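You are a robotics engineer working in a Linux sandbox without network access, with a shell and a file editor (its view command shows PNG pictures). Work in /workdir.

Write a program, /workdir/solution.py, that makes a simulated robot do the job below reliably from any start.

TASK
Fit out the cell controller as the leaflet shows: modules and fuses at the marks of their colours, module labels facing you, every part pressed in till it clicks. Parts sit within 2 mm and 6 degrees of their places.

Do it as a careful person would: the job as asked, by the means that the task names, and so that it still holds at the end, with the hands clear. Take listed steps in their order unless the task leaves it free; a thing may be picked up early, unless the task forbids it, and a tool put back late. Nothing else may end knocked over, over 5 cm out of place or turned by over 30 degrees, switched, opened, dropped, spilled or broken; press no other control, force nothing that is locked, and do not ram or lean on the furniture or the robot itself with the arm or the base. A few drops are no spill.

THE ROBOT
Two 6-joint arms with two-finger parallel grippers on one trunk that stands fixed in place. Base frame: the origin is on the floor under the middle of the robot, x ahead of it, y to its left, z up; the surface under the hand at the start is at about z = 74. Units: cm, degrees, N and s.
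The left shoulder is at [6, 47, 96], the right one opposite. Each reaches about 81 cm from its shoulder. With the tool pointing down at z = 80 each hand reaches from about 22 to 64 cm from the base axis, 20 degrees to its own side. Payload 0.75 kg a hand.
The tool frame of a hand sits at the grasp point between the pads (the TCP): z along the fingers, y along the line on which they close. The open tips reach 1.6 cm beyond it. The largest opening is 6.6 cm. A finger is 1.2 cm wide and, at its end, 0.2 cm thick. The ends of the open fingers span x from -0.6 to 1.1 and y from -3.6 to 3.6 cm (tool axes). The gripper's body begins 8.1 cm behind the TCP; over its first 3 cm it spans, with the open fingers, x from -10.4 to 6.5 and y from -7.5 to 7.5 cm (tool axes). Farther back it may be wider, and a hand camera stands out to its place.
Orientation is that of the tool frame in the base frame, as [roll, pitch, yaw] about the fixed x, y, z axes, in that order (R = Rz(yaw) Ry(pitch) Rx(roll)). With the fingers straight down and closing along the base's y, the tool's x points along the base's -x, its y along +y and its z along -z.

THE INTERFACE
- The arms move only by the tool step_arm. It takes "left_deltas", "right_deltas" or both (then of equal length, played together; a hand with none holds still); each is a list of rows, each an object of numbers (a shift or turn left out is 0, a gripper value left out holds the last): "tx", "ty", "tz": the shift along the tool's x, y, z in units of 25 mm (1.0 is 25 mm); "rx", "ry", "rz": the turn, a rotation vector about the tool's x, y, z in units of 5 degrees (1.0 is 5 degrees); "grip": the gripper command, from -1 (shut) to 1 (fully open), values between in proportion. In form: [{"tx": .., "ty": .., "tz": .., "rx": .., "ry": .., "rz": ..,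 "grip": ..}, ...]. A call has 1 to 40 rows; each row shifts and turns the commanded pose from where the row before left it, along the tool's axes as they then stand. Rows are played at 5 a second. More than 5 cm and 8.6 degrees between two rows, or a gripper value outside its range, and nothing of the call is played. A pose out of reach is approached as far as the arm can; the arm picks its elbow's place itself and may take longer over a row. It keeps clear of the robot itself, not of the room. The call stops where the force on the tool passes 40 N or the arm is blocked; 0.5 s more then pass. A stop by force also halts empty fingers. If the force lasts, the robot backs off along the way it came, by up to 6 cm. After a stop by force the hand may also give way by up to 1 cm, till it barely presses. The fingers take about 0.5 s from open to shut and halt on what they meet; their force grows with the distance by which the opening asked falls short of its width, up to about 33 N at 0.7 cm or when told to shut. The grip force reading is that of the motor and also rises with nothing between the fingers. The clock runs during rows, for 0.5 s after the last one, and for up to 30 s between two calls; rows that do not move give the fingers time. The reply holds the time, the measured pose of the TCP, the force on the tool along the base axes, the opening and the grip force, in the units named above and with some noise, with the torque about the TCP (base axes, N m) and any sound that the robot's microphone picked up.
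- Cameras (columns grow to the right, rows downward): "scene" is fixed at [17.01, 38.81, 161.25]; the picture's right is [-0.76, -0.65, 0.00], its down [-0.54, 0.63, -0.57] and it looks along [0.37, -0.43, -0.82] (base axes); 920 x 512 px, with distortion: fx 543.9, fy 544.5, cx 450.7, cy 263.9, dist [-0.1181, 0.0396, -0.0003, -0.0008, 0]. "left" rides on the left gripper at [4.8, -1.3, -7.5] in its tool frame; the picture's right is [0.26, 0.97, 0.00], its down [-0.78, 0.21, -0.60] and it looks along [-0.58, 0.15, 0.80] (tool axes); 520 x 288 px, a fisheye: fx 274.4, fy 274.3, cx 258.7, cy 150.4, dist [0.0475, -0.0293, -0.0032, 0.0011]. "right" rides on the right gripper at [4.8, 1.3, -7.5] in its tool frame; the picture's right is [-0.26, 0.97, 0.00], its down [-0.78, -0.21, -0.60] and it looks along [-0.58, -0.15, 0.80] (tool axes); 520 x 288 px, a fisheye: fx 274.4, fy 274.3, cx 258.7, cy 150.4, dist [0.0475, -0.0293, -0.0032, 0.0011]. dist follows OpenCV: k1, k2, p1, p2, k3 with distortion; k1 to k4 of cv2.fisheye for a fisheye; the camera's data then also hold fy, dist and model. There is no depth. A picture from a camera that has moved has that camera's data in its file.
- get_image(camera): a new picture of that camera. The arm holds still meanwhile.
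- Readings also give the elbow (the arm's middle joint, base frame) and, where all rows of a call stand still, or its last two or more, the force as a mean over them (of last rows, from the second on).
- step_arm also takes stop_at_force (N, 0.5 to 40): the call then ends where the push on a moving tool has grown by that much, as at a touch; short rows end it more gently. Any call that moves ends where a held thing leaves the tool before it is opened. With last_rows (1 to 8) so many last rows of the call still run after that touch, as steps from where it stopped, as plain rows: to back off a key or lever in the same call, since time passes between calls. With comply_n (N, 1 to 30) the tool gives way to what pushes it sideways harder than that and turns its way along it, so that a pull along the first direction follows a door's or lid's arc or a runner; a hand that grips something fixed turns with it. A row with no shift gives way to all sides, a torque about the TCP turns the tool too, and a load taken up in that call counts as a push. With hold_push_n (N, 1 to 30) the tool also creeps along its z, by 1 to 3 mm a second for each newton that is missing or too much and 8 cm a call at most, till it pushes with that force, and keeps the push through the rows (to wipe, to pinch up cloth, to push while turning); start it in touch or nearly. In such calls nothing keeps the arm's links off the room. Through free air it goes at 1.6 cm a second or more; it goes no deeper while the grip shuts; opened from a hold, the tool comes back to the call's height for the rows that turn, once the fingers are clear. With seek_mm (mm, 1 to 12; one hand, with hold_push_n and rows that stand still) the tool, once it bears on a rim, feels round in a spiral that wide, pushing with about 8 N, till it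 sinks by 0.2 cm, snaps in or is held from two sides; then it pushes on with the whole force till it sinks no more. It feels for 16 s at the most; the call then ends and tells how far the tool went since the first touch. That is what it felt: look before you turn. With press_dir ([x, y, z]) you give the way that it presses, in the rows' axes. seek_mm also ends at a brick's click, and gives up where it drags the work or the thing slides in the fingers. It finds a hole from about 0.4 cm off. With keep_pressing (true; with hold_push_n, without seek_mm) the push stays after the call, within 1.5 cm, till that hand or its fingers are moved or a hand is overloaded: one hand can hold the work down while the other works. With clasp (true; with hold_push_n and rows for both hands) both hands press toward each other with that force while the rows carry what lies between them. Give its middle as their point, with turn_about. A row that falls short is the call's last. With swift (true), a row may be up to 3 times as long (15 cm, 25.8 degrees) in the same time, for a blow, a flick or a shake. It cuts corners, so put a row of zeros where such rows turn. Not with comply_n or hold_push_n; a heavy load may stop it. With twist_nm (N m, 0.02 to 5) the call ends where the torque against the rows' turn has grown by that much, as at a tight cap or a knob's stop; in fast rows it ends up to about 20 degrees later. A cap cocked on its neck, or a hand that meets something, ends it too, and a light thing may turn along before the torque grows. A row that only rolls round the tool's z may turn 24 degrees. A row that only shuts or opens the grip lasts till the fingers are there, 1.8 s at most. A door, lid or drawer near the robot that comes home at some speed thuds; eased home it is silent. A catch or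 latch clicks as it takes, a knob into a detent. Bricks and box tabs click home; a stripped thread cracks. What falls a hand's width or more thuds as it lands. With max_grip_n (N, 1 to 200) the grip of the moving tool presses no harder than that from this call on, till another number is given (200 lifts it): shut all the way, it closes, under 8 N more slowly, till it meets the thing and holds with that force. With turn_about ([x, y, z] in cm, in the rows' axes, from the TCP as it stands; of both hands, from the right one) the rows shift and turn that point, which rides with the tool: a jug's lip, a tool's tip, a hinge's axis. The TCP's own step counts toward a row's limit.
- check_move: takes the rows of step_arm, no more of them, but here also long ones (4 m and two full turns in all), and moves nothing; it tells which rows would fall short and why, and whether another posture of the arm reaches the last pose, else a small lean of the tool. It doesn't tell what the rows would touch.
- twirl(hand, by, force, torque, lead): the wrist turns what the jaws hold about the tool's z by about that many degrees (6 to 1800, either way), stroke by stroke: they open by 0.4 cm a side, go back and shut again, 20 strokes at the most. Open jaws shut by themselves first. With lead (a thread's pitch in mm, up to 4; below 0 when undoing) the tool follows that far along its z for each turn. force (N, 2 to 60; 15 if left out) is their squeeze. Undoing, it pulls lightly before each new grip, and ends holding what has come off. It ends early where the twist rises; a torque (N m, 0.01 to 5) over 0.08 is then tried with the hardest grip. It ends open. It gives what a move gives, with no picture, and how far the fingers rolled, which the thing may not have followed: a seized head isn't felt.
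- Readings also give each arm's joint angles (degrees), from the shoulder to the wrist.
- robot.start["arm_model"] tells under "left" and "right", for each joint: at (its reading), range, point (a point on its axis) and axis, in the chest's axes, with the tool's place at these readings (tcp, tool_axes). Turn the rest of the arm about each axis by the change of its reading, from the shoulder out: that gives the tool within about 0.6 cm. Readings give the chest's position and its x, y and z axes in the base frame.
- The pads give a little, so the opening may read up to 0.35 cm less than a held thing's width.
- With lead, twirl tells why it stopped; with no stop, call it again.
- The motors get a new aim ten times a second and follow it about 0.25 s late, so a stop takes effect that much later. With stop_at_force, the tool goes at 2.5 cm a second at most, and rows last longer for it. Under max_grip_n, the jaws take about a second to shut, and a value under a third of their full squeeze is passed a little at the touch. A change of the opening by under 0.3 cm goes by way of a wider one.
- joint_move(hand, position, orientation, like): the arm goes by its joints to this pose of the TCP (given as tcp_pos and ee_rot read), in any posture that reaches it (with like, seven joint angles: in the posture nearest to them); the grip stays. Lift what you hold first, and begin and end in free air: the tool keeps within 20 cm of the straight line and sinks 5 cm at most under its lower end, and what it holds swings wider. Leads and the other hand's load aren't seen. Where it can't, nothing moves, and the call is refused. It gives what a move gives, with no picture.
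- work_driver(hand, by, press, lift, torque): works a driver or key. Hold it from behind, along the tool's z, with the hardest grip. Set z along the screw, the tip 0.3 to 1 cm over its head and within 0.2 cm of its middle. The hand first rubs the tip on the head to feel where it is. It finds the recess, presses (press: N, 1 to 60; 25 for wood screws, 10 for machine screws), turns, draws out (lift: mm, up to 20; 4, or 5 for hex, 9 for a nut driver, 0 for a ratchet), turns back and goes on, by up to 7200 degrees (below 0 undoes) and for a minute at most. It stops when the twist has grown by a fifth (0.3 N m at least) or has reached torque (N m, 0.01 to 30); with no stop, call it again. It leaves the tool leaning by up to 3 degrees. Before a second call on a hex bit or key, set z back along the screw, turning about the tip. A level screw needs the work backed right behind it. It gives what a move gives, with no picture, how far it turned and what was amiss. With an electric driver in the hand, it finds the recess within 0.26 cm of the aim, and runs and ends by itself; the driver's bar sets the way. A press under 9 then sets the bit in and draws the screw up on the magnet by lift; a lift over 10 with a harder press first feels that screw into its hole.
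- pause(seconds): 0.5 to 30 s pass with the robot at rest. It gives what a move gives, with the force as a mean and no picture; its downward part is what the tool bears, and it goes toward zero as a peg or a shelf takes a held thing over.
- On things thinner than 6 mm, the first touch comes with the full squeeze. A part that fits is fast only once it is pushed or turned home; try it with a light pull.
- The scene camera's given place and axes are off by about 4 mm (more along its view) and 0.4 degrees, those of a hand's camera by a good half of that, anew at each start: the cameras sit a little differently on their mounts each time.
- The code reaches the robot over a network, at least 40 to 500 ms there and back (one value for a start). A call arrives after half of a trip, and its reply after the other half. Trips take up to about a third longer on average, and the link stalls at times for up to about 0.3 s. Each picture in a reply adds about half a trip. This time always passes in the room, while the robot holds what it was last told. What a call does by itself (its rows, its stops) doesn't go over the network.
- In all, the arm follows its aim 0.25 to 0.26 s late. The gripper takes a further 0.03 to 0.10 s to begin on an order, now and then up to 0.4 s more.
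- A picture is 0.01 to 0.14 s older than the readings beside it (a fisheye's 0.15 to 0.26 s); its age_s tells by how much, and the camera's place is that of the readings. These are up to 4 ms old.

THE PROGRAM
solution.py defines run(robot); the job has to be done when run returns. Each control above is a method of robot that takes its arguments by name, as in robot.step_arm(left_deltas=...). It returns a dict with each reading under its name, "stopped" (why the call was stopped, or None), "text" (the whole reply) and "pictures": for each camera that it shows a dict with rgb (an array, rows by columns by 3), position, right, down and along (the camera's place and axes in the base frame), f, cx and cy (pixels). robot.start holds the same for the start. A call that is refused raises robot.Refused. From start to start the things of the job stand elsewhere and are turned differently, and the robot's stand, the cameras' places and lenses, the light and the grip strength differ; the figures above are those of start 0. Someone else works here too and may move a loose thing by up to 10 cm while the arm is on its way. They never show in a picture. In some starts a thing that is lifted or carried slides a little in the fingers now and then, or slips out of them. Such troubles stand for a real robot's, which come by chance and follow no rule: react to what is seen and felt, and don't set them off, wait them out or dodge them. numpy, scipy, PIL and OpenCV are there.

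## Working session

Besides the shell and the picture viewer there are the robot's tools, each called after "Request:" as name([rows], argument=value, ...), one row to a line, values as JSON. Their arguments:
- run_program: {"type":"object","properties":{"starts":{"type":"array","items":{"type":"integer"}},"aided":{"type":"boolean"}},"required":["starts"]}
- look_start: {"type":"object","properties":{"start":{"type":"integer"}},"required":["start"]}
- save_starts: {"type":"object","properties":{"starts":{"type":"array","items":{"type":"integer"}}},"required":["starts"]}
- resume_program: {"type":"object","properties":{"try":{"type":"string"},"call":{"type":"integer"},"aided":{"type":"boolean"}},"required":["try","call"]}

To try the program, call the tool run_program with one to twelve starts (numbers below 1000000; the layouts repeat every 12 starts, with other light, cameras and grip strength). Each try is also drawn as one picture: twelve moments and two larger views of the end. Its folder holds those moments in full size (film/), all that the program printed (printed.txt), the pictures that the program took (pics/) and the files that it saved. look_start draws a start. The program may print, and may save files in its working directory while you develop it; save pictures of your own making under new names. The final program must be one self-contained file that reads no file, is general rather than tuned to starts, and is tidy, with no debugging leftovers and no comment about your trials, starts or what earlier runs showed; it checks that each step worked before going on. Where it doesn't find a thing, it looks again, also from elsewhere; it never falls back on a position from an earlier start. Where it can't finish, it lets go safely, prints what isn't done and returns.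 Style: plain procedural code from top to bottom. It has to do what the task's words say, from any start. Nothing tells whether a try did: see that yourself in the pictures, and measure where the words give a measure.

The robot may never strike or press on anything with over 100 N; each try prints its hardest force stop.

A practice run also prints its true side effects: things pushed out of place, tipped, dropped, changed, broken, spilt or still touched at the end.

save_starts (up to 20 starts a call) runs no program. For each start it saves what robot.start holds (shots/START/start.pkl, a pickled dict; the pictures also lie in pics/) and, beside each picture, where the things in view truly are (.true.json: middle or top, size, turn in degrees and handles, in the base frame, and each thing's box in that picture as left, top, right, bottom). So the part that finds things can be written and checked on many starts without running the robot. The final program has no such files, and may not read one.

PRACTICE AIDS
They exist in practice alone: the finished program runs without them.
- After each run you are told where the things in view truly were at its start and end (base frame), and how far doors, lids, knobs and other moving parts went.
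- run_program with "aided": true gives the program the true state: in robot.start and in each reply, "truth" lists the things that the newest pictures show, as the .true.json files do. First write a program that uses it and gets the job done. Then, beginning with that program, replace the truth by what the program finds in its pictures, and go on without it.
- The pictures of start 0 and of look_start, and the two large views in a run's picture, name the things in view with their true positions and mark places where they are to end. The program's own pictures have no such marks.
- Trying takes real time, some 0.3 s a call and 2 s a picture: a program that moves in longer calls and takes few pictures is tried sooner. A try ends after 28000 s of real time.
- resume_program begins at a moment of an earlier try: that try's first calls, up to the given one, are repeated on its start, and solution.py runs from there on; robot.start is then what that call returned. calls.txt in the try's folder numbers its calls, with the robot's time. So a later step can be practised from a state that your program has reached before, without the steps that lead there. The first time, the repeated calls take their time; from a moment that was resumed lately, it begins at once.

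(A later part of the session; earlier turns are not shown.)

```bash
cd /workdir; cat src/h_handle.py; cat dev/dbg.py; cat dev/tr.py; cat dev/dr.py
```

```text
# ---------------------------------------------------------------- picking up and setting down

SAFE_HEIGHT = 8.0       # over the bench, where the fingertips pass above every loose part


def review_neighbours(cell, view, part):
    """Measures the loose things round a part anew, so that all of them share the errors of one view."""
    for thing in loose_parts(cell):
        if thing is not part and not has_fallen(thing) and np.linalg.norm(middle_of(thing) - middle_of(part)) < 10:
            others = [other for other in cell['things'] if other is not thing]
            again = refit(view, thing, others, reaches=(8, 5, 3, 2))
            if again['quality'] > 0.7 and again['count'] > 40:
                thing['pose'] = again['pose']


def spot_part(cell, view, part):
    """Tells whether a view from close by shows a loose part about where it was known to be.

    A fallen part may show poorly in one view, so one that has just been examined from all sides is trusted.
    """
    others, trusted = [thing for thing in cell['things'] if thing is not part], part.pop('examined', False)
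    reach, lean = (0.3, 3 * DEG) if part.get('perched') else (1.0, 0.2 * DEG)
    move = search_edges(view, [part], others, Z, middle_of(part), np.arange(-8, 9, 4) * DEG, (X, Y), reach, 17)[1]
    again = refit(view, moved([part], move)[0], others, lean=lean)
    if again['quality'] > 0.65:
        part['pose'] = again['pose']
        review_neighbours(cell, view, part)
    elif not trusted:
        forget(cell, part)
        note_parts(cell, view, [] if has_fallen(part) else [part['kind']], near=middle_of(part))
    return again['quality'] > 0.65 or trusted


def squared(in_hand, kind):
    """A part's pose in the hand once the pads lie flat on two of its faces."""
    middle = SIZE[kind][2] / 2 * Z
    normal = in_hand[:3, abs(in_hand[1, :3]).argmax()]
    centre = apply(in_hand, middle)
    return nudged(in_hand, np.r_[-centre[1] * Y, np.cross(normal * np.sign(normal[1]), Y)], centre)


def lift(cell, arm, height, pace=1.5, back=0.0):
    """Takes the hand up from a touch. Since a touch may linger, nothing is learnt from that."""
    goal = shifted(tool_of(arm), height * Z - back * X)
    glide(cell, arm, straight(arm, joints_of(arm), goal, 0.7), pace, learn=False)


def pick(cell, plan):
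    """Takes a loose part as planned. Tells whether the hand holds it; a part that it misses is forgotten."""
    arm, part, grasp, width = plan['arm'], plan['part'], plan['grasp'], plan['width']
    part['pose'], tool = plan['start'], plan['start'] @ grasp
    tip = apply(tool, TIP)[2]
    over = apply(part['pose'], box_points(part['kind']))[:, 2].max() + 1.3 - tip
    bring_out(cell, arm)
    arm['grip'] = min(width + 3.0, 6.6) / 3.3 - 1
    travel(cell, arm, joints_for(arm, shifted(tool, max(over + 0.7, cell['table'] + SAFE_HEIGHT - tip) * Z)))
    view = look(cell, arm)
    offset = plate_offset(cell, view, middle_of(part), loose_parts(cell)) if part.get('perched') else np.eye(4)
    if not spot_part(cell, dict(view, camera=inverse(offset) @ view['camera']), part):
        return False
    gap = widest_gap(cell, arm, part['pose'] @ grasp, width, [part], plan['brush'])
    tool = offset @ part['pose'] @ grasp
    if not gap or joint_room(arm, joints_for(arm, tool)) < 2 * DEG:
        return False
    arm['grip'] = min(width + 2 * gap, 6.6) / 3.3 - 1
    settle(cell, arm, shifted(tool, over * Z), 0.1 + 0.15 * gap, 0.4)
    forget(cell, part)
    glide(cell, arm, straight(arm, joints_of(arm), tool), 0.8, learn=False)
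    if tool_of(arm)[2, 3] < tool[2, 3] + 0.6:
        settle(cell, arm, tool, 0.3, 0.2, 2)
        in_hand = squared(inverse(tool_of(arm)) @ offset @ part['pose'], part['kind'])
        set_opening(cell, arm, 0, 4)
        if width - 0.5 < arm['opening'] < width + 0.2:
            arm['held'] = dict(part, in_hand=in_hand, width=width, perched=False)
            lift(cell, arm, 3.0, 0.8)
            return True
        set_opening(cell, arm, width + 2 * gap)
    lift(cell, arm, over + 1)
    return False


def measure_hold(cell, arm, view):
    """Measures how the held part lies in the fingers, where it may have slid. Gives the fit."""
    part, tool = arm['held'], tool_of(arm)
    part['pose'], tip, axes = tool @ part['in_hand'], apply(tool, TIP), tool[:3, :3]
    closing, sight = axes[:, 1], unit(tip - view['camera'][:3, 3])
    ways = closing, unit(np.cross(closing, sight))
    spread = np.array([0.25, 0.15, 0.25, 1.0 * DEG, 2.0 * DEG, 1.0 * DEG])

    def fit_near(move, looseness):
        angles = np.array([0, -3, 3]) * DEG
        move = search_edges(view, moved([part], move), [], closing, tip, angles, ways, 0.4, 17)[1] @ move
        return fit_edges([view], [part], cell['things'], tip, spread * looseness, (4, 3, 2, 2), move, axes)

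    fits = [fit_edges([view], [part], cell['things'], tip, spread, (8, 5, 3, 2, 2), axes=axes), fit_near(np.eye(4), 1)]
    fit = max(fits, key=lambda each: each['share'])
    if fit['share'] < 0.75:
        move = search_edges(view, [part], [], closing, tip, np.arange(-32, 33, 4) * DEG, axes.T[::2], 1.2, 21)[1]
        slid = fit_near(move, [3, 1, 3, 1, 6, 1])
        if slid['share'] > max(0.8, fit['share'] + 0.15) and slid['count'] > fit['count']:
            fit = slid
    if fit['share'] > 0.5:
        depth = (apply(fit['move'], tip) - tip) @ sight
        end_on = abs(part['pose'][:3, 2] @ sight) > 0.93        # such a view hardly tells how near the part is
        part['pose'] = shifted(fit['move'] @ part['pose'], end_on * (np.clip(depth, -0.12, 0.12) - depth) * sight)
        part['in_hand'] = inverse(tool) @ part['pose']
    return fit


def carry_over(cell, arm, goal):
    """Carries the held part to a pose in free air."""
    travel(cell, arm, joints_for(arm, goal @ inverse(arm['held']['in_hand'])))


def measure_seat(cell, arm, view, job):
    """Where a seat lies as this view shows it."""
    seat = cell['plate']['pose'] @ job['seat']
    others = loose_parts(cell) + [arm['held']] * bool(arm['held'])
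    move = plate_offset(cell, view, seat[:3, 3], others)
    hosts = [thing for thing in fixed_things(cell) if thing['kind'] == job['host']]
    if hosts:
        others += moved([thing for thing in fixed_things(cell) if thing is not hosts[0]], move)
        spread = [0.07, 0.07, 0.04] + [0.5 * DEG] * 3
        fit = fit_edges([view], moved(hosts, move), others, apply(move, seat[:3, 3]), spread, (4, 3, 2))
        move = fit['move'] @ move if fit['share'] > 0.5 else move
    return move @ seat


import pickle,time,sys
np.set_printoptions(linewidth=200,suppress=True,precision=2)
OUT=[None]
def P(*a):
    if OUT[0] is None: OUT[0]=open('out.txt','a')
    print(' '.join(map(str,a)).replace('np.float64','').replace('array','').replace('step_arm ',''),file=OUT[0],flush=True)
VIEWS=[]
def overlay(view,targets,others=(),s=2):
    im=cv2.resize(np.ascontiguousarray(view['rgb'][:,:,::-1]),None,fx=s,fy=s,interpolation=cv2.INTER_CUBIC)
    if len(targets):
        for u in visible_edges(view,list(targets),list(others),side=0.4)['pixels']: cv2.circle(im,tuple(np.rint((u+.5)*s-.5).astype(int)),1 if s>2 else 0,(255,0,255),-1)
    return im
def slim(view): return {k:v for k,v in view.items() if isinstance(k,str) and k not in('image','open','labels')}
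def dump(cell,name):
    pickle.dump({k:v for k,v in cell.items() if k!='robot'},open(name,'wb'))
def wrap(name,after):
    f=globals()[name]
    def g(*a,**k):
        t=time.process_time();r=f(*a,**k);after(r,time.process_time()-t,*a,**k);return r
    globals()[name]=g
NCALL=[0];CAP=[1100];LAST={}
class Spy:
    def __init__(s,r,n=0): s.r=r;s.start=r.start;s.Refused=r.Refused;NCALL[0]=n
    def __getattr__(s,k):
        def f(**kw):
            r=getattr(s.r,k)(**kw);NCALL[0]+=1
            if NCALL[0]>CAP[0]: raise ValueError('cap')
            if r.get('truth'): LAST['truth']=r['truth']
            if 'time_s' in r: LAST['t']=r['time_s']
            extra=[l for l in r['text'].split('\n') if l and not l.startswith(('time_s','left_','right_','chest','left joints','right joints'))]
            if extra and k!='get_image': P('  #',NCALL[0],k,' | '.join(extra)[:400])
            return r
        return f
def load(robot,name,n=0):
    cell=pickle.load(open('/workdir/runs/'+name,'rb'));cell['robot']=Spy(robot,n);return cell
def tpose(t): return pose([*t['centre'][:2],t['foot_top_z'][0]],turn(Z,(t['yaw']+90)*DEG))
def stock(cell):
    return '; '.join(f"{t['kind']} {t['pose'][0,3]:.1f} {t['pose'][1,3]:.1f} {yaw_of(t['pose'])/DEG:.0f} q{t['quality']:.2f} n{t['count']}" for t in sorted(loose_parts(cell),key=lambda t:t['kind']))
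def save(view,name,targets=(),others=()):
    cv2.imwrite(name+'.png',overlay(view,targets,others));pickle.dump(slim(view),open(name+'.pkl','wb'))
def d6(A,B): return difference(A,B)/[.1,.1,.1,DEG,DEG,DEG]
def true_of(part):
    m=middle_of(part);L=[t for t in LAST.get('truth',[]) if np.linalg.norm(t['centre']-m)<1.5]
    if not L: return ''
    t=min(L,key=lambda t:np.linalg.norm(t['centre']-m));return f"true-est {(t['centre']-m)*10} tilt {t.get('tilt')}/{lean_of(part['pose'])/DEG:.0f}"
def trace():
    def corner(arm,seat):
        k=arm['held']['kind'];return d6(held_pose(arm),seat)
    S={}
    def mp(r,t,cell,arm,goal,pace,learn=False):
        if 'seat' in S and arm['held']:
            k=arm['held']['kind'];way=np.array([-1,-arm['sign'],0]);c=way*[*FEET[k],0]/2;w=apply(S['seat'],c+way*.05+DEPTHS[k]*Z)
            P('  mv',NCALL[0],'aim',((apply(goal,c)-w)*10*(way+Z)).round(1),'at',((apply(held_pose(arm),c)-w)*10*(way+Z)).round(1),'rot',d6(held_pose(arm),S['seat'])[3:].round(1),'F',arm['force'])
    wrap('move_part',mp)
    def ms(r,t,cell,arm,view,job):
        S['seat']=r;P(' seat',NCALL[0],d6(r,cell['plate']['pose']@job['seat']));mv=r@inverse(cell['plate']['pose']@job['seat'])
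        save(view,f's{NCALL[0]}',[arm['held']]*bool(arm['held'])+moved([t for t in cell['things'] if 'merit' not in t],mv))
    wrap('measure_seat',ms)
    mh=measure_hold
    def mh2(cell,arm,view):
        old=arm['held']['in_hand'];view['prior']=(arm['side'],arm['held']['kind'],old,arm['opening']);f=mh(cell,arm,view);T=tool_of(arm);P(' hold',NCALL[0],round(f['share'],2),f['count'],d6(T@arm['held']['in_hand'],T@old),true_of(arm['held']));return f
    globals()['measure_hold']=mh2
    wrap('choose',lambda r,t,cell,job:(S.pop('seat',0),dump(cell,f'cell{NCALL[0]}.pkl'),P('CHOOSE',NCALL[0],LAST.get('t'),time.strftime('%H:%M'),job['name'],round(t,1),r[0] and (r[0]['arm']['side'],r[0]['final'],round(np.arccos(min(1,-(r[1]['pose']@r[0]['grasp'])[2,2]))/DEG),float(r[0]['width']),np.array(r[0]['gaps']),apply(r[0]['grasp'],TIP),r[1]['pose'][:3,3],r[0]['goal'][:3,3],round(r[0]['cost'],1)))))
    wrap('pick',lambda r,t,cell,part,plan:P(' pick',NCALL[0],r,plan['arm']['opening'],r and apply(inverse(part['in_hand']),TIP)))
    wrap('spot_part',lambda r,t,cell,view,part:P(' spot',NCALL[0],r,part['pose'][:3,3],round(yaw_of(part['pose'])/DEG,1),round(t,1)))
    lg=let_go
    def lg2(cell,arm,gap,thing):
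        if 'seat' in S:
            P(' seated',d6(held_pose(arm),S['seat']))
            if SEATED:
                v=look(cell,arm);v['tool']=tool_of(arm);v['opening']=arm['opening'];v['part']=dict(arm['held'],pose=held_pose(arm));v['seat']=S['seat'];save(v,f'z{NCALL[0]}_'+arm['held']['kind'])
        lg(cell,arm,gap,thing)
    globals()['let_go']=lg2
    wrap('insert',lambda r,t,cell,arm,job,gap:(S.pop('seat',0),P('RESULT',job['name'],r,cell['sounds'],unlatched(cell))))
    wrap('press_home',lambda r,t,cell,job:P('REPRESS',NCALL[0],job['name'],cell['sounds'],unlatched(cell)))
    wrap('search',lambda r,t,cell,kind:P('SEARCH',NCALL[0],kind,round(t),lacking(cell,kind),[(p['pose'][:3,3],p['pose'][2,:3],round(p['quality'],2)) for p in loose_parts(cell,kind)]))
    wrap('take_stock',lambda r,t,cell:P('STOCK',NCALL[0],round(t),cell['plate']['pose'][:3,3],[a['offset']/DEG for a in cell['arms']],stock(cell)))
    wrap('press',lambda r,t,cell,arm:P('  press',NCALL[0],arm['held'] and 'seat' in S and d6(held_pose(arm),S['seat']),'q1',(arm['read'][1]/DEG).round(1)))
    wrap('grip_suits',lambda r,t,cell,arm,job:r or P(' UNSUITED'))
    wrap('set_down',lambda r,t,cell,arm,goal,gap:P(' down',NCALL[0],cell['things'][-1]['pose'][:3,3]))
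    def lk(v,t,cell,arm=None):
        v['truth']=LAST.get('truth');v['n']=NCALL[0]
        if arm: v['tool']=tool_of(arm);v['opening']=arm['opening'];v['side']=arm['side']
        if sys._getframe(2).f_code.co_name in('look_at','pick'): pickle.dump(slim(v),open(f'v{NCALL[0]}.pkl','wb'))
    wrap('look',lk)
    gl=glide
    def gl2(cell,arm,path,pace=3.5,learn=True):
        rec=dict(n=NCALL[0],side=arm['side'],start=arm['read'].copy(),goal=reachable(arm,np.array(path))[-1]-arm['offset'],sag=arm['sag'].copy(),play=arm['play'].copy(),h0=arm['heading'].copy(),c0=arm['command'].copy(),pace=pace,learn=learn,held=arm['held'] and arm['held']['kind'])
        gl(cell,arm,path,pace,learn);rec.update(h=arm['heading'].copy(),c=arm['command'].copy(),end=arm['read'].copy());pickle.dump(rec,open('glides.pkl','ab'))
    globals()['glide']=gl2
    wrap('withdraw',lambda r,t,cell:(dump(cell,'end.pkl'),P('END',NCALL[0],LAST.get('t'),[j['name'] for j in cell['jobs'] if not j['part']],unlatched(cell))))
    rc=recover
    def rc2(cell): P('RECOVER',NCALL[0]);dump(cell,f'stop{NCALL[0]}.pkl');rc(cell)
    globals()['recover']=rc2
    mc=make_cell
    globals()['make_cell']=lambda robot:mc(Spy(robot))
SEATED=False
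def getview(run,n,side,cell,opening):
    import json,glob
    f=glob.glob(f'/workdir/runs/{run}/pics/*_{side}.png');f=sorted(f)[n] if n<0 else [x for x in f if int(x.split('/')[-1].split('_')[0])==n][0];j=json.load(open(f[:-3]+'json'));p=dict(j,rgb=cv2.imread(f)[:,:,::-1].copy())
    arm=cell['arms'][side=='right'];arm['read']=solve_joints(arm,camera_pose(p)@inverse(arm['mount']),arm['read']);T=tool_of(arm)
    return make_view(p,T@mount_of(arm),cell['table'],T,opening)
trace()
trace()
import random
FUSE=[None]
play0=play
def play(cell,arm,commands):
    if FUSE[0] is not None and arm['held']:
        if len(commands)>=FUSE[0]:
            n=FUSE[0];FUSE[0]=None
            if n>0: play0(cell,arm,commands[:n])
            P('DROP',NCALL[0],arm['held']['kind'],held_pose(arm)[:3,3])
            arm['grip']=min(1,arm['held']['width']/3.3-1+.35)
            try: play0(cell,arm,[arm['command']]*3)
            except RuntimeError: pass
            arm['opening']=0
            raise RuntimeError('test drop')
        FUSE[0]-=len(commands)
    play0(cell,arm,commands)
def drop_now(cell,arm):
    FUSE[0]=0;play(cell,arm,[arm['command']])
def run(robot):
    cell=make_cell(robot);open_cell(cell);take_stock(cell)
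    seed=int(abs(robot.start['left_tcp_pos'][0]*1000+robot.start['right_tcp_pos'][1]*100));random.seed(seed)
    flow=int(seed%2);P('FLOW',flow)
    keep=set(MODULES) if flow==0 else set(random.sample(MODULES,2))
    for job in cell['jobs']:
        if job['kind'] in keep: fit_part(cell,job);continue
        if flow and job['kind'] not in MODULES+('relay','red','blue'): continue
        try:
            for _ in range(5):
                plan,part=choose(cell,job)
                if not plan: break
                if not pick(cell,part,plan): continue
                arm=plan['arm']
                if not plan['final']: set_down(cell,arm,plan['goal'],plan['gaps'][1]);continue
                seat=cell['plate']['pose']@job['seat']
                goal=entry_pose(arm,job['kind'],seat,1,-.25,-1.8)
                if random.random()<.5:
                    goal=shifted(goal,np.array([-random.uniform(0,9),random.uniform(-3,3),0]));goal[2,3]=max(goal[2,3],cell['table']+random.uniform(4,7))
                    if clearance(cell,arm,joints_for(arm,goal@inverse(part['in_hand'])),part['width'],load=part)<.3: goal[2,3]=cell['table']+11
                carry_over(cell,arm,goal);drop_now(cell,arm)
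        except RuntimeError as e:
            P('ERR',e);recover(cell);near=cell['last_place']*[1,1,0]+(cell['table']+3)*Z;arm=cell['out'];n0=NCALL[0]
            for step in(-1*X,7*Y-6*X,-7*Y-6*X): look_at(cell,arm,near+step,26)
            P('VIEWS',n0,NCALL[0],job['kind'],near)
    withdraw(cell)
```

```bash
cd /workdir; cat src/a_head.py src/e_motion.py src/i_insert.py
```

```text
"""Fits out the cell controller: modules, transceivers, terminal plugs, relays and fuses.

Lengths are in cm and angles in radians unless a name or a comment says otherwise.
A pose is a 4 x 4 matrix. A part's frame lies in the middle of its foot, with z up
and x pointing away from the robot when the part sits in its place.
"""
import re

import cv2
import numpy as np
from scipy.spatial.transform import Rotation

DEG = np.pi / 180
X, Y, Z = np.eye(3)


# ---------------------------------------------------------------- poses

def pose(position=(0, 0, 0), rotation=np.eye(3)):
    out = np.zeros(np.shape(rotation)[:-2] + (4, 4))
    out[..., :3, :3], out[..., :3, 3], out[..., 3, 3] = rotation, position, 1
    return out


def inverse(T):
    return pose(-T[:3, :3].T @ T[:3, 3], T[:3, :3].T)


def apply(T, points):
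    return points @ np.swapaxes(T[..., :3, :3], -1, -2) + (T[:3, 3] if T.ndim == 2 else T[:, None, :3, 3])


def turn(axis, angle):
    return Rotation.from_rotvec(np.multiply.outer(angle, axis)).as_matrix()


def rotvec(R):
    return Rotation.from_matrix(R).as_rotvec()


def shifted(T, step):
    return pose(T[:3, 3] + step, T[:3, :3])


def nudged(T, twist, about):
    """T after a shift and a turn about a point, both given along the base axes."""
    R = turn(twist[3:], 1.0)
    return pose(about + twist[:3] - R @ about, R) @ T


def difference(A, B):
    """The shift and the turn, along the base axes, that lead from B to A."""
    return np.r_[A[:3, 3] - B[:3, 3], rotvec(A[:3, :3] @ B[:3, :3].T)]


def yaw_of(T):
    return np.arctan2(T[1, 0] - T[0, 1], T[0, 0] + T[1, 1])


def lean_of(T):
    return np.arccos(np.clip(T[2, 2], -1, 1))


def unit(v):
    return v / (np.linalg.norm(v, axis=-1, keepdims=True) + 1e-9)


def wrapped(angle):
    return (angle + np.pi) % (2 * np.pi) - np.pi


# ---------------------------------------------------------------- moving

def listen(cell, reply):
    """Counts the snaps of parts that click in and the pops of parts that come unlatched."""
    for line in reply['text'].splitlines():
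        if line.startswith('heard'):
            sounds = re.findall('snap|pop', line)
            cell['sounds'] += sounds
            cell['latched'] += sounds.count('snap') - sounds.count('pop')
    return reply


def play(cell, arm, commands):
    """Sends joint commands as rows. Raises an error when the arm is stopped or loses its load."""
    commands = np.clip(commands, arm['low'] + 0.4 * DEG, arm['high'] - 0.4 * DEG)
    poses = forward(arm, np.array([arm['command'], *commands]))
    rows = []
    for before, after in zip(poses, poses[1:]):
        step = inverse(before) @ after
        values = np.r_[step[:3, 3] / 2.5, rotvec(step[:3, :3]) / (5 * DEG), arm['grip']]
        rows.append(dict(zip(('tx', 'ty', 'tz', 'rx', 'ry', 'rz', 'grip'), values.tolist())))
    for first in range(0, len(rows), 40):
        reply = cell['robot'].step_arm(**{arm['side'] + '_deltas': rows[first:first + 40]})
        arm['command'] = arm['read'] = np.array(commands[:first + 40][-1])
        take_reading(arm, listen(cell, reply))
        if reply['stopped'] or 'commanded pose is now' in reply['text']:
            arm['command'] = arm['read'].copy()
            raise RuntimeError('the %s arm was stopped: %s' % (arm['side'], reply['stopped']))


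def glide(cell, arm, path, pace=3.5, learn=True):
    """Follows joint waypoints, at `pace` cm a row at the most, starting and ending gently.

    Each joint is aimed beyond its place by the lead that it needs against gravity and friction.
    These leads are learnt from moves that end in free air.
    """
    path = np.vstack([joints_of(arm), reachable(arm, np.array(path))])
    commands = [arm['command']]
    for before, after in zip(path, path[1:]):
        arm['heading'] = np.where(abs(after - before) > 0.05 * DEG, np.sign(after - before), arm['heading'])
        lead = arm['play'] * arm['heading'] - arm['sag'] - arm['offset']
        commands += list(np.linspace(before, after, 2 + int(abs(after - before).max() / (3 * DEG))) + lead)
    poses = forward(arm, np.array(commands))
    shift = np.linalg.norm(np.diff(poses[:, :3, 3], axis=0), axis=1)
    swing = np.linalg.norm(rotvec(poses[1:, :3, :3] @ np.swapaxes(poses[:-1, :3, :3], 1, 2)), axis=1)
    joint = abs(np.diff(commands, axis=0)).max(1)
    way = np.r_[0, np.cumsum(np.max([shift / pace, np.maximum(swing, 0.8 * joint) / min(8 * DEG, 4 * DEG * pace)], 0))]
    count = int(way[-1]) + (4 if pace > 1 else 2)
    speed = np.minimum(np.minimum(np.arange(1, count + 1), np.arange(count, 0, -1)) / (3 if pace > 1 else 1), 1)
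    stations = np.cumsum(speed) / speed.sum() * way[-1]
    commands = np.array([np.interp(stations, way, column) for column in np.transpose(commands)]).T
    play(cell, arm, commands)
    if learn:
        arm['sag'] = arm['sag'] + LEARNING * np.clip(joints_of(arm) - path[-1], -1.5 * DEG, 1.5 * DEG)
        if np.linalg.norm(difference(tool_of(arm), forward(arm, path[-1]))[:3]) > (3.2 if pace > 1 else 1.9):
            raise RuntimeError('the %s arm met something on its way' % arm['side'])


def reachable(arm, q):
    """Joint vectors drawn back inside the joints' ranges and from a straight elbow."""
    short = np.maximum(arm['offset'][2] + arm['bend'] + 10 * DEG - q[..., 2], 0)
    q = q + np.multiply.outer(short, [0, -0.5, 1, 0, 0, 0])
    return np.clip(q, arm['low'] + arm['offset'] + 2 * DEG, arm['high'] + arm['offset'] - 0.5 * DEG)


def straight(arm, start, goal, spacing=1.0):
    """Joint waypoints that take the tool in a straight line from the joints `start` to a pose."""
    here = forward(arm, start)
    twist = difference(goal, here)
    count = 1 + int(max(np.linalg.norm(twist[:3]) / spacing, np.linalg.norm(twist[3:]) / (4 * DEG)))
    poses = np.array([nudged(here, twist * (i + 1) / count, here[:3, 3]) for i in range(count)])
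    return solve_joints(arm, poses, start)


def travel(cell, arm, goal):
    """Goes to the joints `goal` over everything that is known: up, across and down."""
    start, goal, load = joints_of(arm), reachable(arm, goal), arm['held']
    ends = [forward(arm, q) for q in (start, goal)]
    opening = max(arm['opening'], 3.3 * (arm['grip'] + 1))
    for height in cell['table'] + np.arange(2, 40, 1.5):
        up, down = (reachable(arm, straight(arm, q, shifted(T, max(0, height - T[2, 3]) * Z), 2.0))
                    for q, T in zip((start, goal), ends))
        across = np.linspace(up[-1], down[-1], 3 + int(abs(up[-1] - down[-1]).max() / (4 * DEG)))
        if clearance(cell, arm, across[1:-1], opening, load=load) > 2.0:
            return glide(cell, arm, np.vstack([up, across, down[::-1], goal]))
    raise RuntimeError('no free way for the %s arm' % arm['side'])


def settle(cell, arm, goal, sideways, upright, tries=3):
    """Goes straight to a tool pose, and again until the tool is within these distances of it."""
    for _ in range(tries):
        miss = difference(goal, tool_of(arm))
        if np.hypot(*miss[:2]) < sideways and abs(miss[2]) < upright:
            return
        glide(cell, arm, straight(arm, joints_of(arm), goal), 1.0)


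def set_opening(cell, arm, opening, rows=3):
    arm['grip'] = float(np.clip(opening / 3.3 - 1, -1, 1))
    play(cell, arm, [arm['command']] * rows)


def anchor(cell, arm):
    """Gives the arm an aim that is known exactly: the place where it stands, a little higher."""
    q = arm['read'] - SAG - 2 * PLAY * [0, 1, 0, 0, 0, 0]
    T = forward(arm, q)
    angles = Rotation.from_matrix(T[:3, :3]).as_euler('xyz', degrees=True)
    reply = cell['robot'].joint_move(hand=arm['side'], position=T[:3, 3].tolist(), orientation=angles.tolist(),
                                     like=np.insert(q * arm['signs'] / DEG, 2, 0).tolist())
    arm['command'] = q
    take_reading(arm, listen(cell, reply))


def park(cell, arm):
    """Draws the arm back to its own side, keeping the roll of the hand."""
    goal = np.array([-arm['sign'] * 5, -10, 105, 0, 70, 0]) * DEG
    goal[5] = np.clip(joints_of(arm)[5], -150 * DEG, 150 * DEG)
    if cell['out'] is arm:
        travel(cell, arm, goal)
        cell['out'] = None


def bring_out(cell, arm):
    """Only one arm at a time is over the work."""
    if cell['out'] is not None and cell['out'] is not arm:
        park(cell, cell['out'])
    cell['out'] = arm


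# ---------------------------------------------------------------- looking

def look(cell, arm=None):
    """A view from an arm's camera, or from the scene camera."""
    name = arm['side'] if arm else 'scene'
    picture = listen(cell, cell['robot'].get_image(camera=name))['pictures'][name]
    if arm is None:
        return make_view(picture, camera_pose(picture), cell['table'])
    told = camera_pose(picture) @ inverse(arm['mount'])
    arm['bias'] += 0.2 * np.clip(told[:3, 3] - forward(arm, arm['read'])[:3, 3], -0.03, 0.03)
    arm['read'] = solve_joints(arm, told, arm['read'])
    tool = tool_of(arm)
    return make_view(picture, tool @ mount_of(arm), cell['table'], tool, arm['opening'])


def viewpoint(arm, target, distance, rotation):
    """The tool pose that shows a point just above the fingertips in the picture."""
    camera = pose(rotation=rotation) @ arm['mount']
    return pose(target - distance * camera[:3, :3] @ unit(np.array([0, -0.15, 1])) - camera[:3, 3], rotation)


def can_stand_at(cell, arm, q, gap=2.0):
    return joint_room(arm, q) > 6 * DEG and clearance(cell, arm, q, 6.6, load=arm['held']) > gap


def look_from(cell, arm, q):
    """Brings the open hand to the joints `q` and looks."""
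    bring_out(cell, arm)
    arm['grip'] = 1.0
    travel(cell, arm, q)
    return look(cell, arm)


def look_at(cell, arm, target, distance):
    """Brings the camera over a point and looks. Gives None where the arm cannot get there."""
    for pitch in (35, 45, 25, 55):
        for heading in (0, 20, -20, 40, -40, 60):
            q = joints_for(arm, viewpoint(arm, target, distance, leaning(pitch * DEG, -arm['sign'] * heading * DEG)))
            if can_stand_at(cell, arm, q) and q[5] * arm['sign'] < 0:
                return look_from(cell, arm, q)
    return None


def from_above(view, image, height, scale):
    """An image of a view, laid out on a level plane: rows along x, columns along y."""
    xs, ys = (np.arange(low, high, 1 / scale) for low, high in BENCH)
    points = np.stack(np.broadcast_arrays(xs[:, None], ys, view['table'] + height), -1)
    return read_pixels(image, project(view, points)), points


# ---------------------------------------------------------------- the backplane and the calibration

BENCH, BENCH_HEIGHT = ((20, 77), (-62, 37)), 74.0
OWN_SIDE = 30.5     # the line on the bench beyond which the neighbour's things lie


def find_plate(view):
    """The backplane's rough pose, from a match of its top view."""
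    scale, half = 2, 34
    picture, points = from_above(view, view['image'], 1.5, scale)
    shape, best = SHAPES['plate'], (0.0, None)
    cells = (grid_points(*[np.arange(-half, half + 1)] * 2) / scale) @ np.eye(2, 3)
    for yaw in np.arange(-40, 41, 4) * DEG:
        local = cells @ turn(Z, yaw)
        inside = ((local[:, None, :2] >= shape['low'][:, :2]) & (local[:, None, :2] < shape['high'][:, :2])).all(2)
        top = (inside * shape['high'][:, 2]).argmax(1)
        pattern = np.where(inside.any(1)[:, None], shape['colour'][top], PAINT['mat']).astype('f4')
        score = cv2.matchTemplate(picture, pattern.reshape(2 * half + 1, -1, 3), cv2.TM_CCOEFF_NORMED)
        row, column = np.unravel_index(score.argmax(), score.shape)
        if score.max() > best[0]:
            best = score.max(), pose(points[row + half, column + half] - 1.5 * Z, turn(Z, yaw))
    plate = dict(kind='plate', pose=best[1])
    about = plate['pose'][:3, 3]
    move = search_edges(view, [plate], [], Z, about, np.arange(-4, 5, 2) * DEG, (X, Y), 1.5)[1]
    fit = fit_edges([view], [plate], [], about, [2, 2, 2, 3 * DEG, 3 * DEG, 5 * DEG], (6, 4, 3, 2), move)
    found = fit['move'] @ plate['pose']
    if fit['share'] > 0.5 and fit['count'] > 100:
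        return pose([*found[:2, 3], view['table']], turn(Z, yaw_of(found)))
    return None


def sight_plate(cell, arm, view):
    """Measures the camera's pose against the backplane and adds it to the calibration."""
    plate, camera = cell['plate'], view['camera']
    others = [t for t in cell['things'] if t is not plate]
    known = sum(s['arm'] is arm for s in cell['sightings'])
    about = plate['pose'][:3, 3]
    reach = np.linalg.norm(about - camera[:3, 3]) * (0.18 if known < 2 else 0.07)
    rolls = np.arange(-6, 7, 3) * DEG if known < 2 else [0.0]
    move = search_edges(view, [plate], others, camera[:3, 2], about, rolls, camera[:3, :2].T, reach, 25)[1]
    fit = fit_edges([view], [plate], others, about, [3, 3, 3] + [6 * DEG] * 3, (10, 7, 5, 3, 2, 2), move)
    if fit['share'] < 0.55 or fit['count'] < 250:
        return False
    lever = np.eye(6)
    lever[:3, 3:] = np.cross(np.eye(3), camera[:3, 3] - about).T
    covariance = 2 * lever @ fit['covariance'] @ lever.T + np.diag(np.square([0.03] * 3 + [0.07 * DEG] * 3))
    cell['sightings'].append(dict(arm=arm, read=arm['read'].copy(), weight=np.linalg.inv(covariance),
                                  camera=inverse(fit['move'] @ plate['pose']) @ camera))
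    adjust_calibration(cell)
    return True


def adjust_calibration(cell):
    """The joint offsets, camera mounts and backplane pose that explain all sightings best."""
    arms, plate = cell['arms'], cell['plate']
    spread = np.r_[np.array([1, 1, 1, 3, 3, 3]) * DEG, [0.25] * 3, [0.25 * DEG] * 3]
    prior = 1 / np.r_[spread, spread, 3, 3, 1, 3 * DEG] ** 2
    for _ in range(4):
        state = np.r_[[v for arm in arms for v in (*arm['offset'], *arm['mount_error'])], 0, 0, 0, 0]
        normal, pull = np.diag(prior), -prior * state
        for sighting in cell['sightings']:
            arm = sighting['arm']
            q = sighting['read'] + arm['offset']
            expected, seen = forward(arm, q) @ mount_of(arm), plate['pose'] @ sighting['camera']
            J, first = np.zeros((6, 28)), 0 if arm is arms[0] else 12
            J[:, first:first + 6] = jacobian(arm, q, expected[:3, 3])
            J[:, first + 6:first + 12] = np.kron(np.eye(2), expected[:3, :3])
            J[:3, 24:27], J[:, 27] = -np.eye(3), -np.r_[np.cross(Z, seen[:3, 3] - plate['pose'][:3, 3]), Z]
            error = difference(seen, expected)
            sighting['misfit'] = error @ sighting['weight'] @ error
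            weighted = J.T @ sighting['weight'] / (1 + sighting['misfit'] / 40 * sighting.get('settled', 0))
            normal, pull = normal + weighted @ J, pull + weighted @ error
            sighting['settled'] = 1
        step = np.linalg.solve(normal, pull)
        for arm, part in zip(arms, step[:24].reshape(2, 2, 6)):
            arm['offset'], arm['mount_error'] = arm['offset'] + part[0], arm['mount_error'] + part[1]
        plate['pose'] = nudged(plate['pose'], np.r_[step[24:27], 0, 0, step[27]], plate['pose'][:3, 3])
    cell['table'] = plate['pose'][2, 3]


def calibrate(cell, arm):
    """Looks at the backplane from many sides, to learn how the arm's readings are off."""
    bring_out(cell, arm)
    for pitch, heading, on_top, distance, aside in (
            (0, 20, False, 34, 0), (10, 50, False, 28, 3), (-5, -10, False, 30, -4), (35, 0, True, 30, 0),
            (20, -20, True, 26, -5), (50, 15, True, 27, 0), (45, -25, True, 24, -3), (60, 0, True, 24, 2),
            (45, 0, True, 21, 4), (30, 0, True, 21, -3)):
        rotation = leaning(pitch * DEG, arm['sign'] * heading * DEG, on_top)
        for nearer in (0, 3, 6, 9):
            target = apply(cell['plate']['pose'], np.array([-nearer, arm['sign'] * (aside - nearer), 1.0]))
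            q = joints_for(arm, viewpoint(arm, target, distance, rotation))
            if can_stand_at(cell, arm, q) and forward(arm, q)[2, 3] > cell['table'] + 11:
                travel(cell, arm, q)
                sight_plate(cell, arm, look(cell, arm))
                break
    if sum(s['arm'] is arm and s['misfit'] < 60 for s in cell['sightings']) < 4:
        raise RuntimeError('the %s arm could not be calibrated' % arm['side'])


def fence_leaflet(cell):
    """The leaflet leans back from a line somewhere behind the backplane and the parts in front of it."""
    plate = cell['plate']['pose']
    places = [apply(inverse(plate), thing['pose'][:3, 3]) for thing in cell['things'] if thing.get('quality', 0) > 0.7]
    foot = max([11.5] + [x + 3 for x, y, _ in places if -29 < y < 21 and x < 17])
    cell['zones']['leaflet'] = zone(plate @ pose(foot * X, turn(Y, 20 * DEG)), [0, -29, -20, 30, 16, 32])


def make_cell(robot):
    """All that is known of the work: the arms, the things seen so far, and zones to keep out of."""
    zones = dict(stand=zone(np.eye(4), [-30, -35, 0, 19.5, 35, BENCH_HEIGHT + 10]),
                 unseen=zone(np.eye(4), [25, -90, 0, 90, 90, BENCH_HEIGHT + 7]))
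    return dict(robot=robot, table=BENCH_HEIGHT, things=[], zones=zones, sightings=[], out=None, stopped=False,
                sounds=[], latched=0, jobs=job_list(), arms=[make_arm(robot, side) for side in ('left', 'right')],
                vain_searches=dict.fromkeys(FEET, 0), random=np.random.default_rng(0))


def open_cell(cell):
    """Parks both arms and finds the backplane."""
    for arm in cell['arms']:
        anchor(cell, arm)
        cell['out'] = arm
        park(cell, arm)
    found = find_plate(look(cell))
    for arm in cell['arms']:
        for x, y in ((50, 0), (45, -15 * arm['sign'])):
            view = look_at(cell, arm, np.array([x, y, cell['table']]), 36) if found is None else None
            found = find_plate(view) if view else found
    if found is None:
        raise RuntimeError('the backplane was not found')
    cell['plate'] = dict(kind='plate', pose=found)
    cell['things'].append(cell['plate'])
    fence_leaflet(cell)


# ---------------------------------------------------------------- inserting

def entry_pose(arm, kind, seat, tilt, beyond, depth):
    """A part's pose on its way into a socket, with the corner of its foot that is nearest the shoulder going first.

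    `tilt` is the share of the full tilt, `beyond` how far that corner is aimed past the socket's two walls,
    and `depth` how far below the rim.
    """
    way, foot = np.array([-1, -arm['sign'], 0]), np.array([*FEET[kind], 0])
    lean = np.clip(0.26 / foot[:2], 4 * DEG, 9 * DEG)
    rotation = turn(np.array([-way[1] * lean[1], way[0] * lean[0], 0]), tilt)
    return seat @ pose(way * (foot / 2 + 0.05 + beyond) + (DEPTHS[kind] - depth) * Z, rotation) @ pose(-way * foot / 2)


def move_part(cell, arm, goal, pace, learn=False):
    """Takes the held part straight to a pose."""
    glide(cell, arm, straight(arm, joints_of(arm), goal @ inverse(arm['held']['in_hand'])), pace, learn=learn)


def held_pose(arm):
    return tool_of(arm) @ arm['held']['in_hand']


def sunk(arm, seat):
    """How far the lowest corner of the held part's foot is below the rim."""
    kind = arm['held']['kind']
    corners = grid_points([-0.5, 0.5], [-0.5, 0.5], [0]) * [*FEET[kind], 0]
    return DEPTHS[kind] - apply(inverse(seat) @ held_pose(arm), corners)[:, 2].min()


def enter(cell, arm, seat, inside):
    """Sets a corner of the foot into the socket, draws it against the walls and rights the part."""
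    kind = arm['held']['kind']
    near = entry_pose(arm, kind, seat, 1, -inside, -0.5)
    for _ in range(3):
        move_part(cell, arm, near, 0.8, learn=True)
        if np.hypot(*difference(held_pose(arm), near)[:2]) < 0.17:
            break
    move_part(cell, arm, entry_pose(arm, kind, seat, 1, -inside, 0.45), 0.3)
    touch = sunk(arm, seat)
    for tilt, beyond, depth in ((0.85, 0.15, 0.75), (0.7, 0.35, 0.85), (0.55, 0.55, 0.9)):
        move_part(cell, arm, entry_pose(arm, kind, seat, tilt, beyond, depth), 0.2)
        if sunk(arm, seat) > max(touch + 0.25, 0.3):
            break
    move_part(cell, arm, entry_pose(arm, kind, seat, 0, beyond / 2, 0.85), 0.25)
    move_part(cell, arm, entry_pose(arm, kind, seat, 0, -0.05, 0.9), 0.25)
    if kind == 'fibre' and sunk(arm, seat) > 0.4:
        move_part(cell, arm, entry_pose(arm, kind, seat, 0, -0.05, 2.0), 0.3)


def press(cell, arm):
    """Presses the fingertips straight down, and once more and harder if nothing clicks."""
    rest = arm['command'].copy()
    lever = jacobian(arm, joints_of(arm), apply(tool_of(arm), TIP))[2] / 100
    for force in (13, 22):
        play(cell, arm, rest - np.outer([0.25, 0.5, 0.75, 1, 1, 1, 0.6, 0.3, 0], force * lever / STIFFNESS))
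        if cell['sounds'][-1:] == ['snap'] or cell['sounds'][-2:] == ['snap', 'pop']:
            return


def let_go(cell, arm, gap, thing):
    """Opens the fingers where the held part stands, notes it as `thing` and takes the hand up."""
    part = arm['held']
    glide(cell, arm, [joints_of(arm)], 0.5, learn=False)
    top = apply(held_pose(arm), box_points(part['kind']))[:, 2].max()
    arm['held'] = None
    cell['things'].append(thing)
    set_opening(cell, arm, part['width'] + 2 * gap)
    lift(cell, arm, top + 2.5 - apply(tool_of(arm), TIP)[2], 0.8)


def grip_suits(cell, arm, job):
    """Whether the part, as it lies in the fingers now, can be brought into its seat."""
    part = arm['held']
    seat = shifted(cell['plate']['pose'] @ job['seat'], (DEPTHS[job['kind']] - 0.6) * Z)
    q = joints_for(arm, seat @ inverse(part['in_hand']))
    return joint_room(arm, q) > 2 * DEG and clearance(cell, arm, q, part['width']) > -0.05


def insert(cell, arm, job, gap):
    """Puts the held part into its seat, presses it home and lets go. Tells whether it is in.

    A transceiver is let go half way down its cage, since the arm cannot follow it to the end.
    """
    kind, seat = job['kind'], cell['plate']['pose'] @ job['seat']
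    carry_over(cell, arm, entry_pose(arm, kind, seat, 1, -0.25, -1.8))
    for attempt, inside in enumerate((0.25, 0.3, 0.4, 0.15)):
        move_part(cell, arm, entry_pose(arm, kind, seat, 1, -inside, -1.1), 0.8, learn=True)
        view = look(cell, arm)
        seen = measure_hold(cell, arm, view)['share'] > 0.5
        seat = measure_seat(cell, arm, view, job)
        if not (seen or attempt == 0) or not grip_suits(cell, arm, job):
            return False
        cell['sounds'] = []
        enter(cell, arm, seat, inside)
        if kind == 'fibre':
            home = sunk(arm, seat) > 0.8
        else:
            press(cell, arm)
            home = 'snap' in cell['sounds'] and sunk(arm, seat) > (0.3 if job['host'] else -0.2)
        if home and np.hypot(*difference(held_pose(arm), seat)[:2]) < 0.65:
            job['part'] = dict(kind=kind, pose=cell['plate']['pose'] @ job['seat'])
            job['doubt'] = 30.0 if kind == 'fibre' else 0.0
            let_go(cell, arm, gap, job['part'])
            return True
        lift(cell, arm, max(0, sunk(arm, seat)) + 1.8, 0.5)
    return False


def set_down(cell, arm, goal, gap):
    """Stands the held part on the bench."""
    carry_over(cell, arm, shifted(goal, 1.8 * Z))
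    measure_hold(cell, arm, look(cell, arm))
    move_part(cell, arm, shifted(goal, 0.7 * Z), 0.8, learn=True)
    move_part(cell, arm, shifted(goal, -0.45 * Z), 0.3)
    let_go(cell, arm, gap, dict(arm['held'], pose=pose([*held_pose(arm)[:2, 3], goal[2, 3]], goal[:3, :3])))


def put_aside(cell, arm):
    """Sets the held part down on the free place that the arm reaches best."""
    part = arm['held']
    stages, costs = staging_poses(cell, part, True)
    tools = stages @ inverse(part['in_hand'])
    costs = costs + posture_costs(cell, arm, tools) + 5 * (stages[:, 2, 2] < 0.9)
    for i in np.argsort(costs)[:min(40, np.isfinite(costs).sum())]:
        gap = widest_gap(cell, arm, tools[i], part['width'], [part])
        if gap:
            return set_down(cell, arm, stages[i], gap)
    low = pose(stages[0][:3, 3], held_pose(arm)[:3, :3])
    hanging = np.vstack([apply(low, box_points(part['kind'])), apply(low @ inverse(part['in_hand']), FINGER_POINTS)])
    set_down(cell, arm, shifted(low, (cell['table'] + 0.3 - hanging[:, 2].min()) * Z), 0.7)


# ---------------------------------------------------------------- pressing from above

NOSE = np.array([0.1, 0, 1.55])     # where the shut fingers touch, in the tool frame


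def plan_press(cell, job):
    """The arm and the tool's pose on a part for pressing it home; on a module, in front of what it carries."""
    module = job['kind'] in MODULES
    spot = np.array([-2.55 * module, 0, SIZE[job['kind']][2]])
    rotations = [leaning(pitch * DEG, heading * DEG)
                 for pitch in range(40 if module else 15, 61, 5) for heading in range(-60, 61, 15)]
    grasps = np.array([pose(spot - R @ NOSE, R) for R in rotations])
    tools = cell['plate']['pose'] @ job['seat'] @ grasps
    costs = np.array([posture_costs(cell, arm, tools) + 0.5 * (arm is not cell['out']) for arm in cell['arms']])
    for i in np.argsort(costs, axis=None)[:np.isfinite(costs).sum()]:
        arm, tool = cell['arms'][i // len(tools)], tools[i % len(tools)]
        if clearance(cell, arm, joints_for(arm, shifted(tool, 0.8 * Z)), 0.1) > 0.3:
            return arm, grasps[i % len(tools)]
    raise RuntimeError('no arm can press the ' + job['name'])


def press_home(cell, job):
    """Presses on a part in its seat with the shut fingers, no harder than it takes to make it click."""
    arm, grasp = plan_press(cell, job)
    back = 1.0 * (job['kind'] in MODULES)
    bring_out(cell, arm)
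    arm['grip'] = -0.97
    travel(cell, arm, joints_for(arm, shifted(cell['plate']['pose'] @ job['seat'] @ grasp, 3.2 * Z - 0.7 * back * X)))
    for _ in range(3):
        tool = measure_seat(cell, arm, look(cell, arm), job) @ grasp
        if back:
            glide(cell, arm, straight(arm, joints_of(arm), shifted(tool, 1.3 * Z - 0.5 * X)), 1.0)
        settle(cell, arm, shifted(tool, 1.0 * Z - 0.1 * back * X), 0.15, 0.4)
        glide(cell, arm, straight(arm, joints_of(arm), shifted(tool, -0.05 * Z)), 0.3, learn=False)
        miss = apply(tool_of(arm), NOSE) - apply(tool, NOSE)
        on_it = np.hypot(*miss[:2]) < 0.6 and miss[2] < 1.0
        if on_it and 'snap' not in cell['sounds']:
            press(cell, arm)
        lift(cell, arm, 3.2, 0.8, back)
        if on_it or cell['sounds']:
            return


def unlatched(cell):
    """How many of the parts in their seats have not clicked in, or have come unlatched since."""
    return sum(job['part'] is not None for job in cell['jobs']) - cell['latched']


def suspect(cell, job, own):
    """Spreads the doubt that a pop raises over the part that was worked on (`own`) and those round it.

    A push on a plug or a transceiver unlatches its module, and a touch may unlatch a neighbour.
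    """
    for other in cell['jobs']:
        away = np.linalg.norm((other['seat'] - job['seat'])[:2, 3])
        if other is job:
            other['doubt'] += own
        elif other['kind'] == job['host']:
            other['doubt'] += 10
        elif other['part']:
            other['doubt'] += (1 if other['kind'] in MODULES else 0.15) / (1 + (away / 5) ** 2)


def secure(cell, accepted, presses):
    """Presses the most doubtful part, again and again, till only `accepted` parts are unlatched."""
    fitted = [job for job in cell['jobs'] if job['part']]
    for _ in range(presses):
        if unlatched(cell) <= accepted or not fitted:
            break
        job = max(fitted, key=lambda each: each['doubt'])
        cell['sounds'] = []
        job['doubt'] *= 0.25
        press_home(cell, job)
        if cell['sounds']:
            job['doubt'] *= 0.02
        if cell['sounds'].count('pop') > cell['sounds'].count('snap') or job['host'] and 'pop' in cell['sounds']:
            suspect(cell, job, 0 if job['host'] else 3)
    for job in fitted if unlatched(cell) <= 0 else ():
        job['doubt'] = 0.0
```

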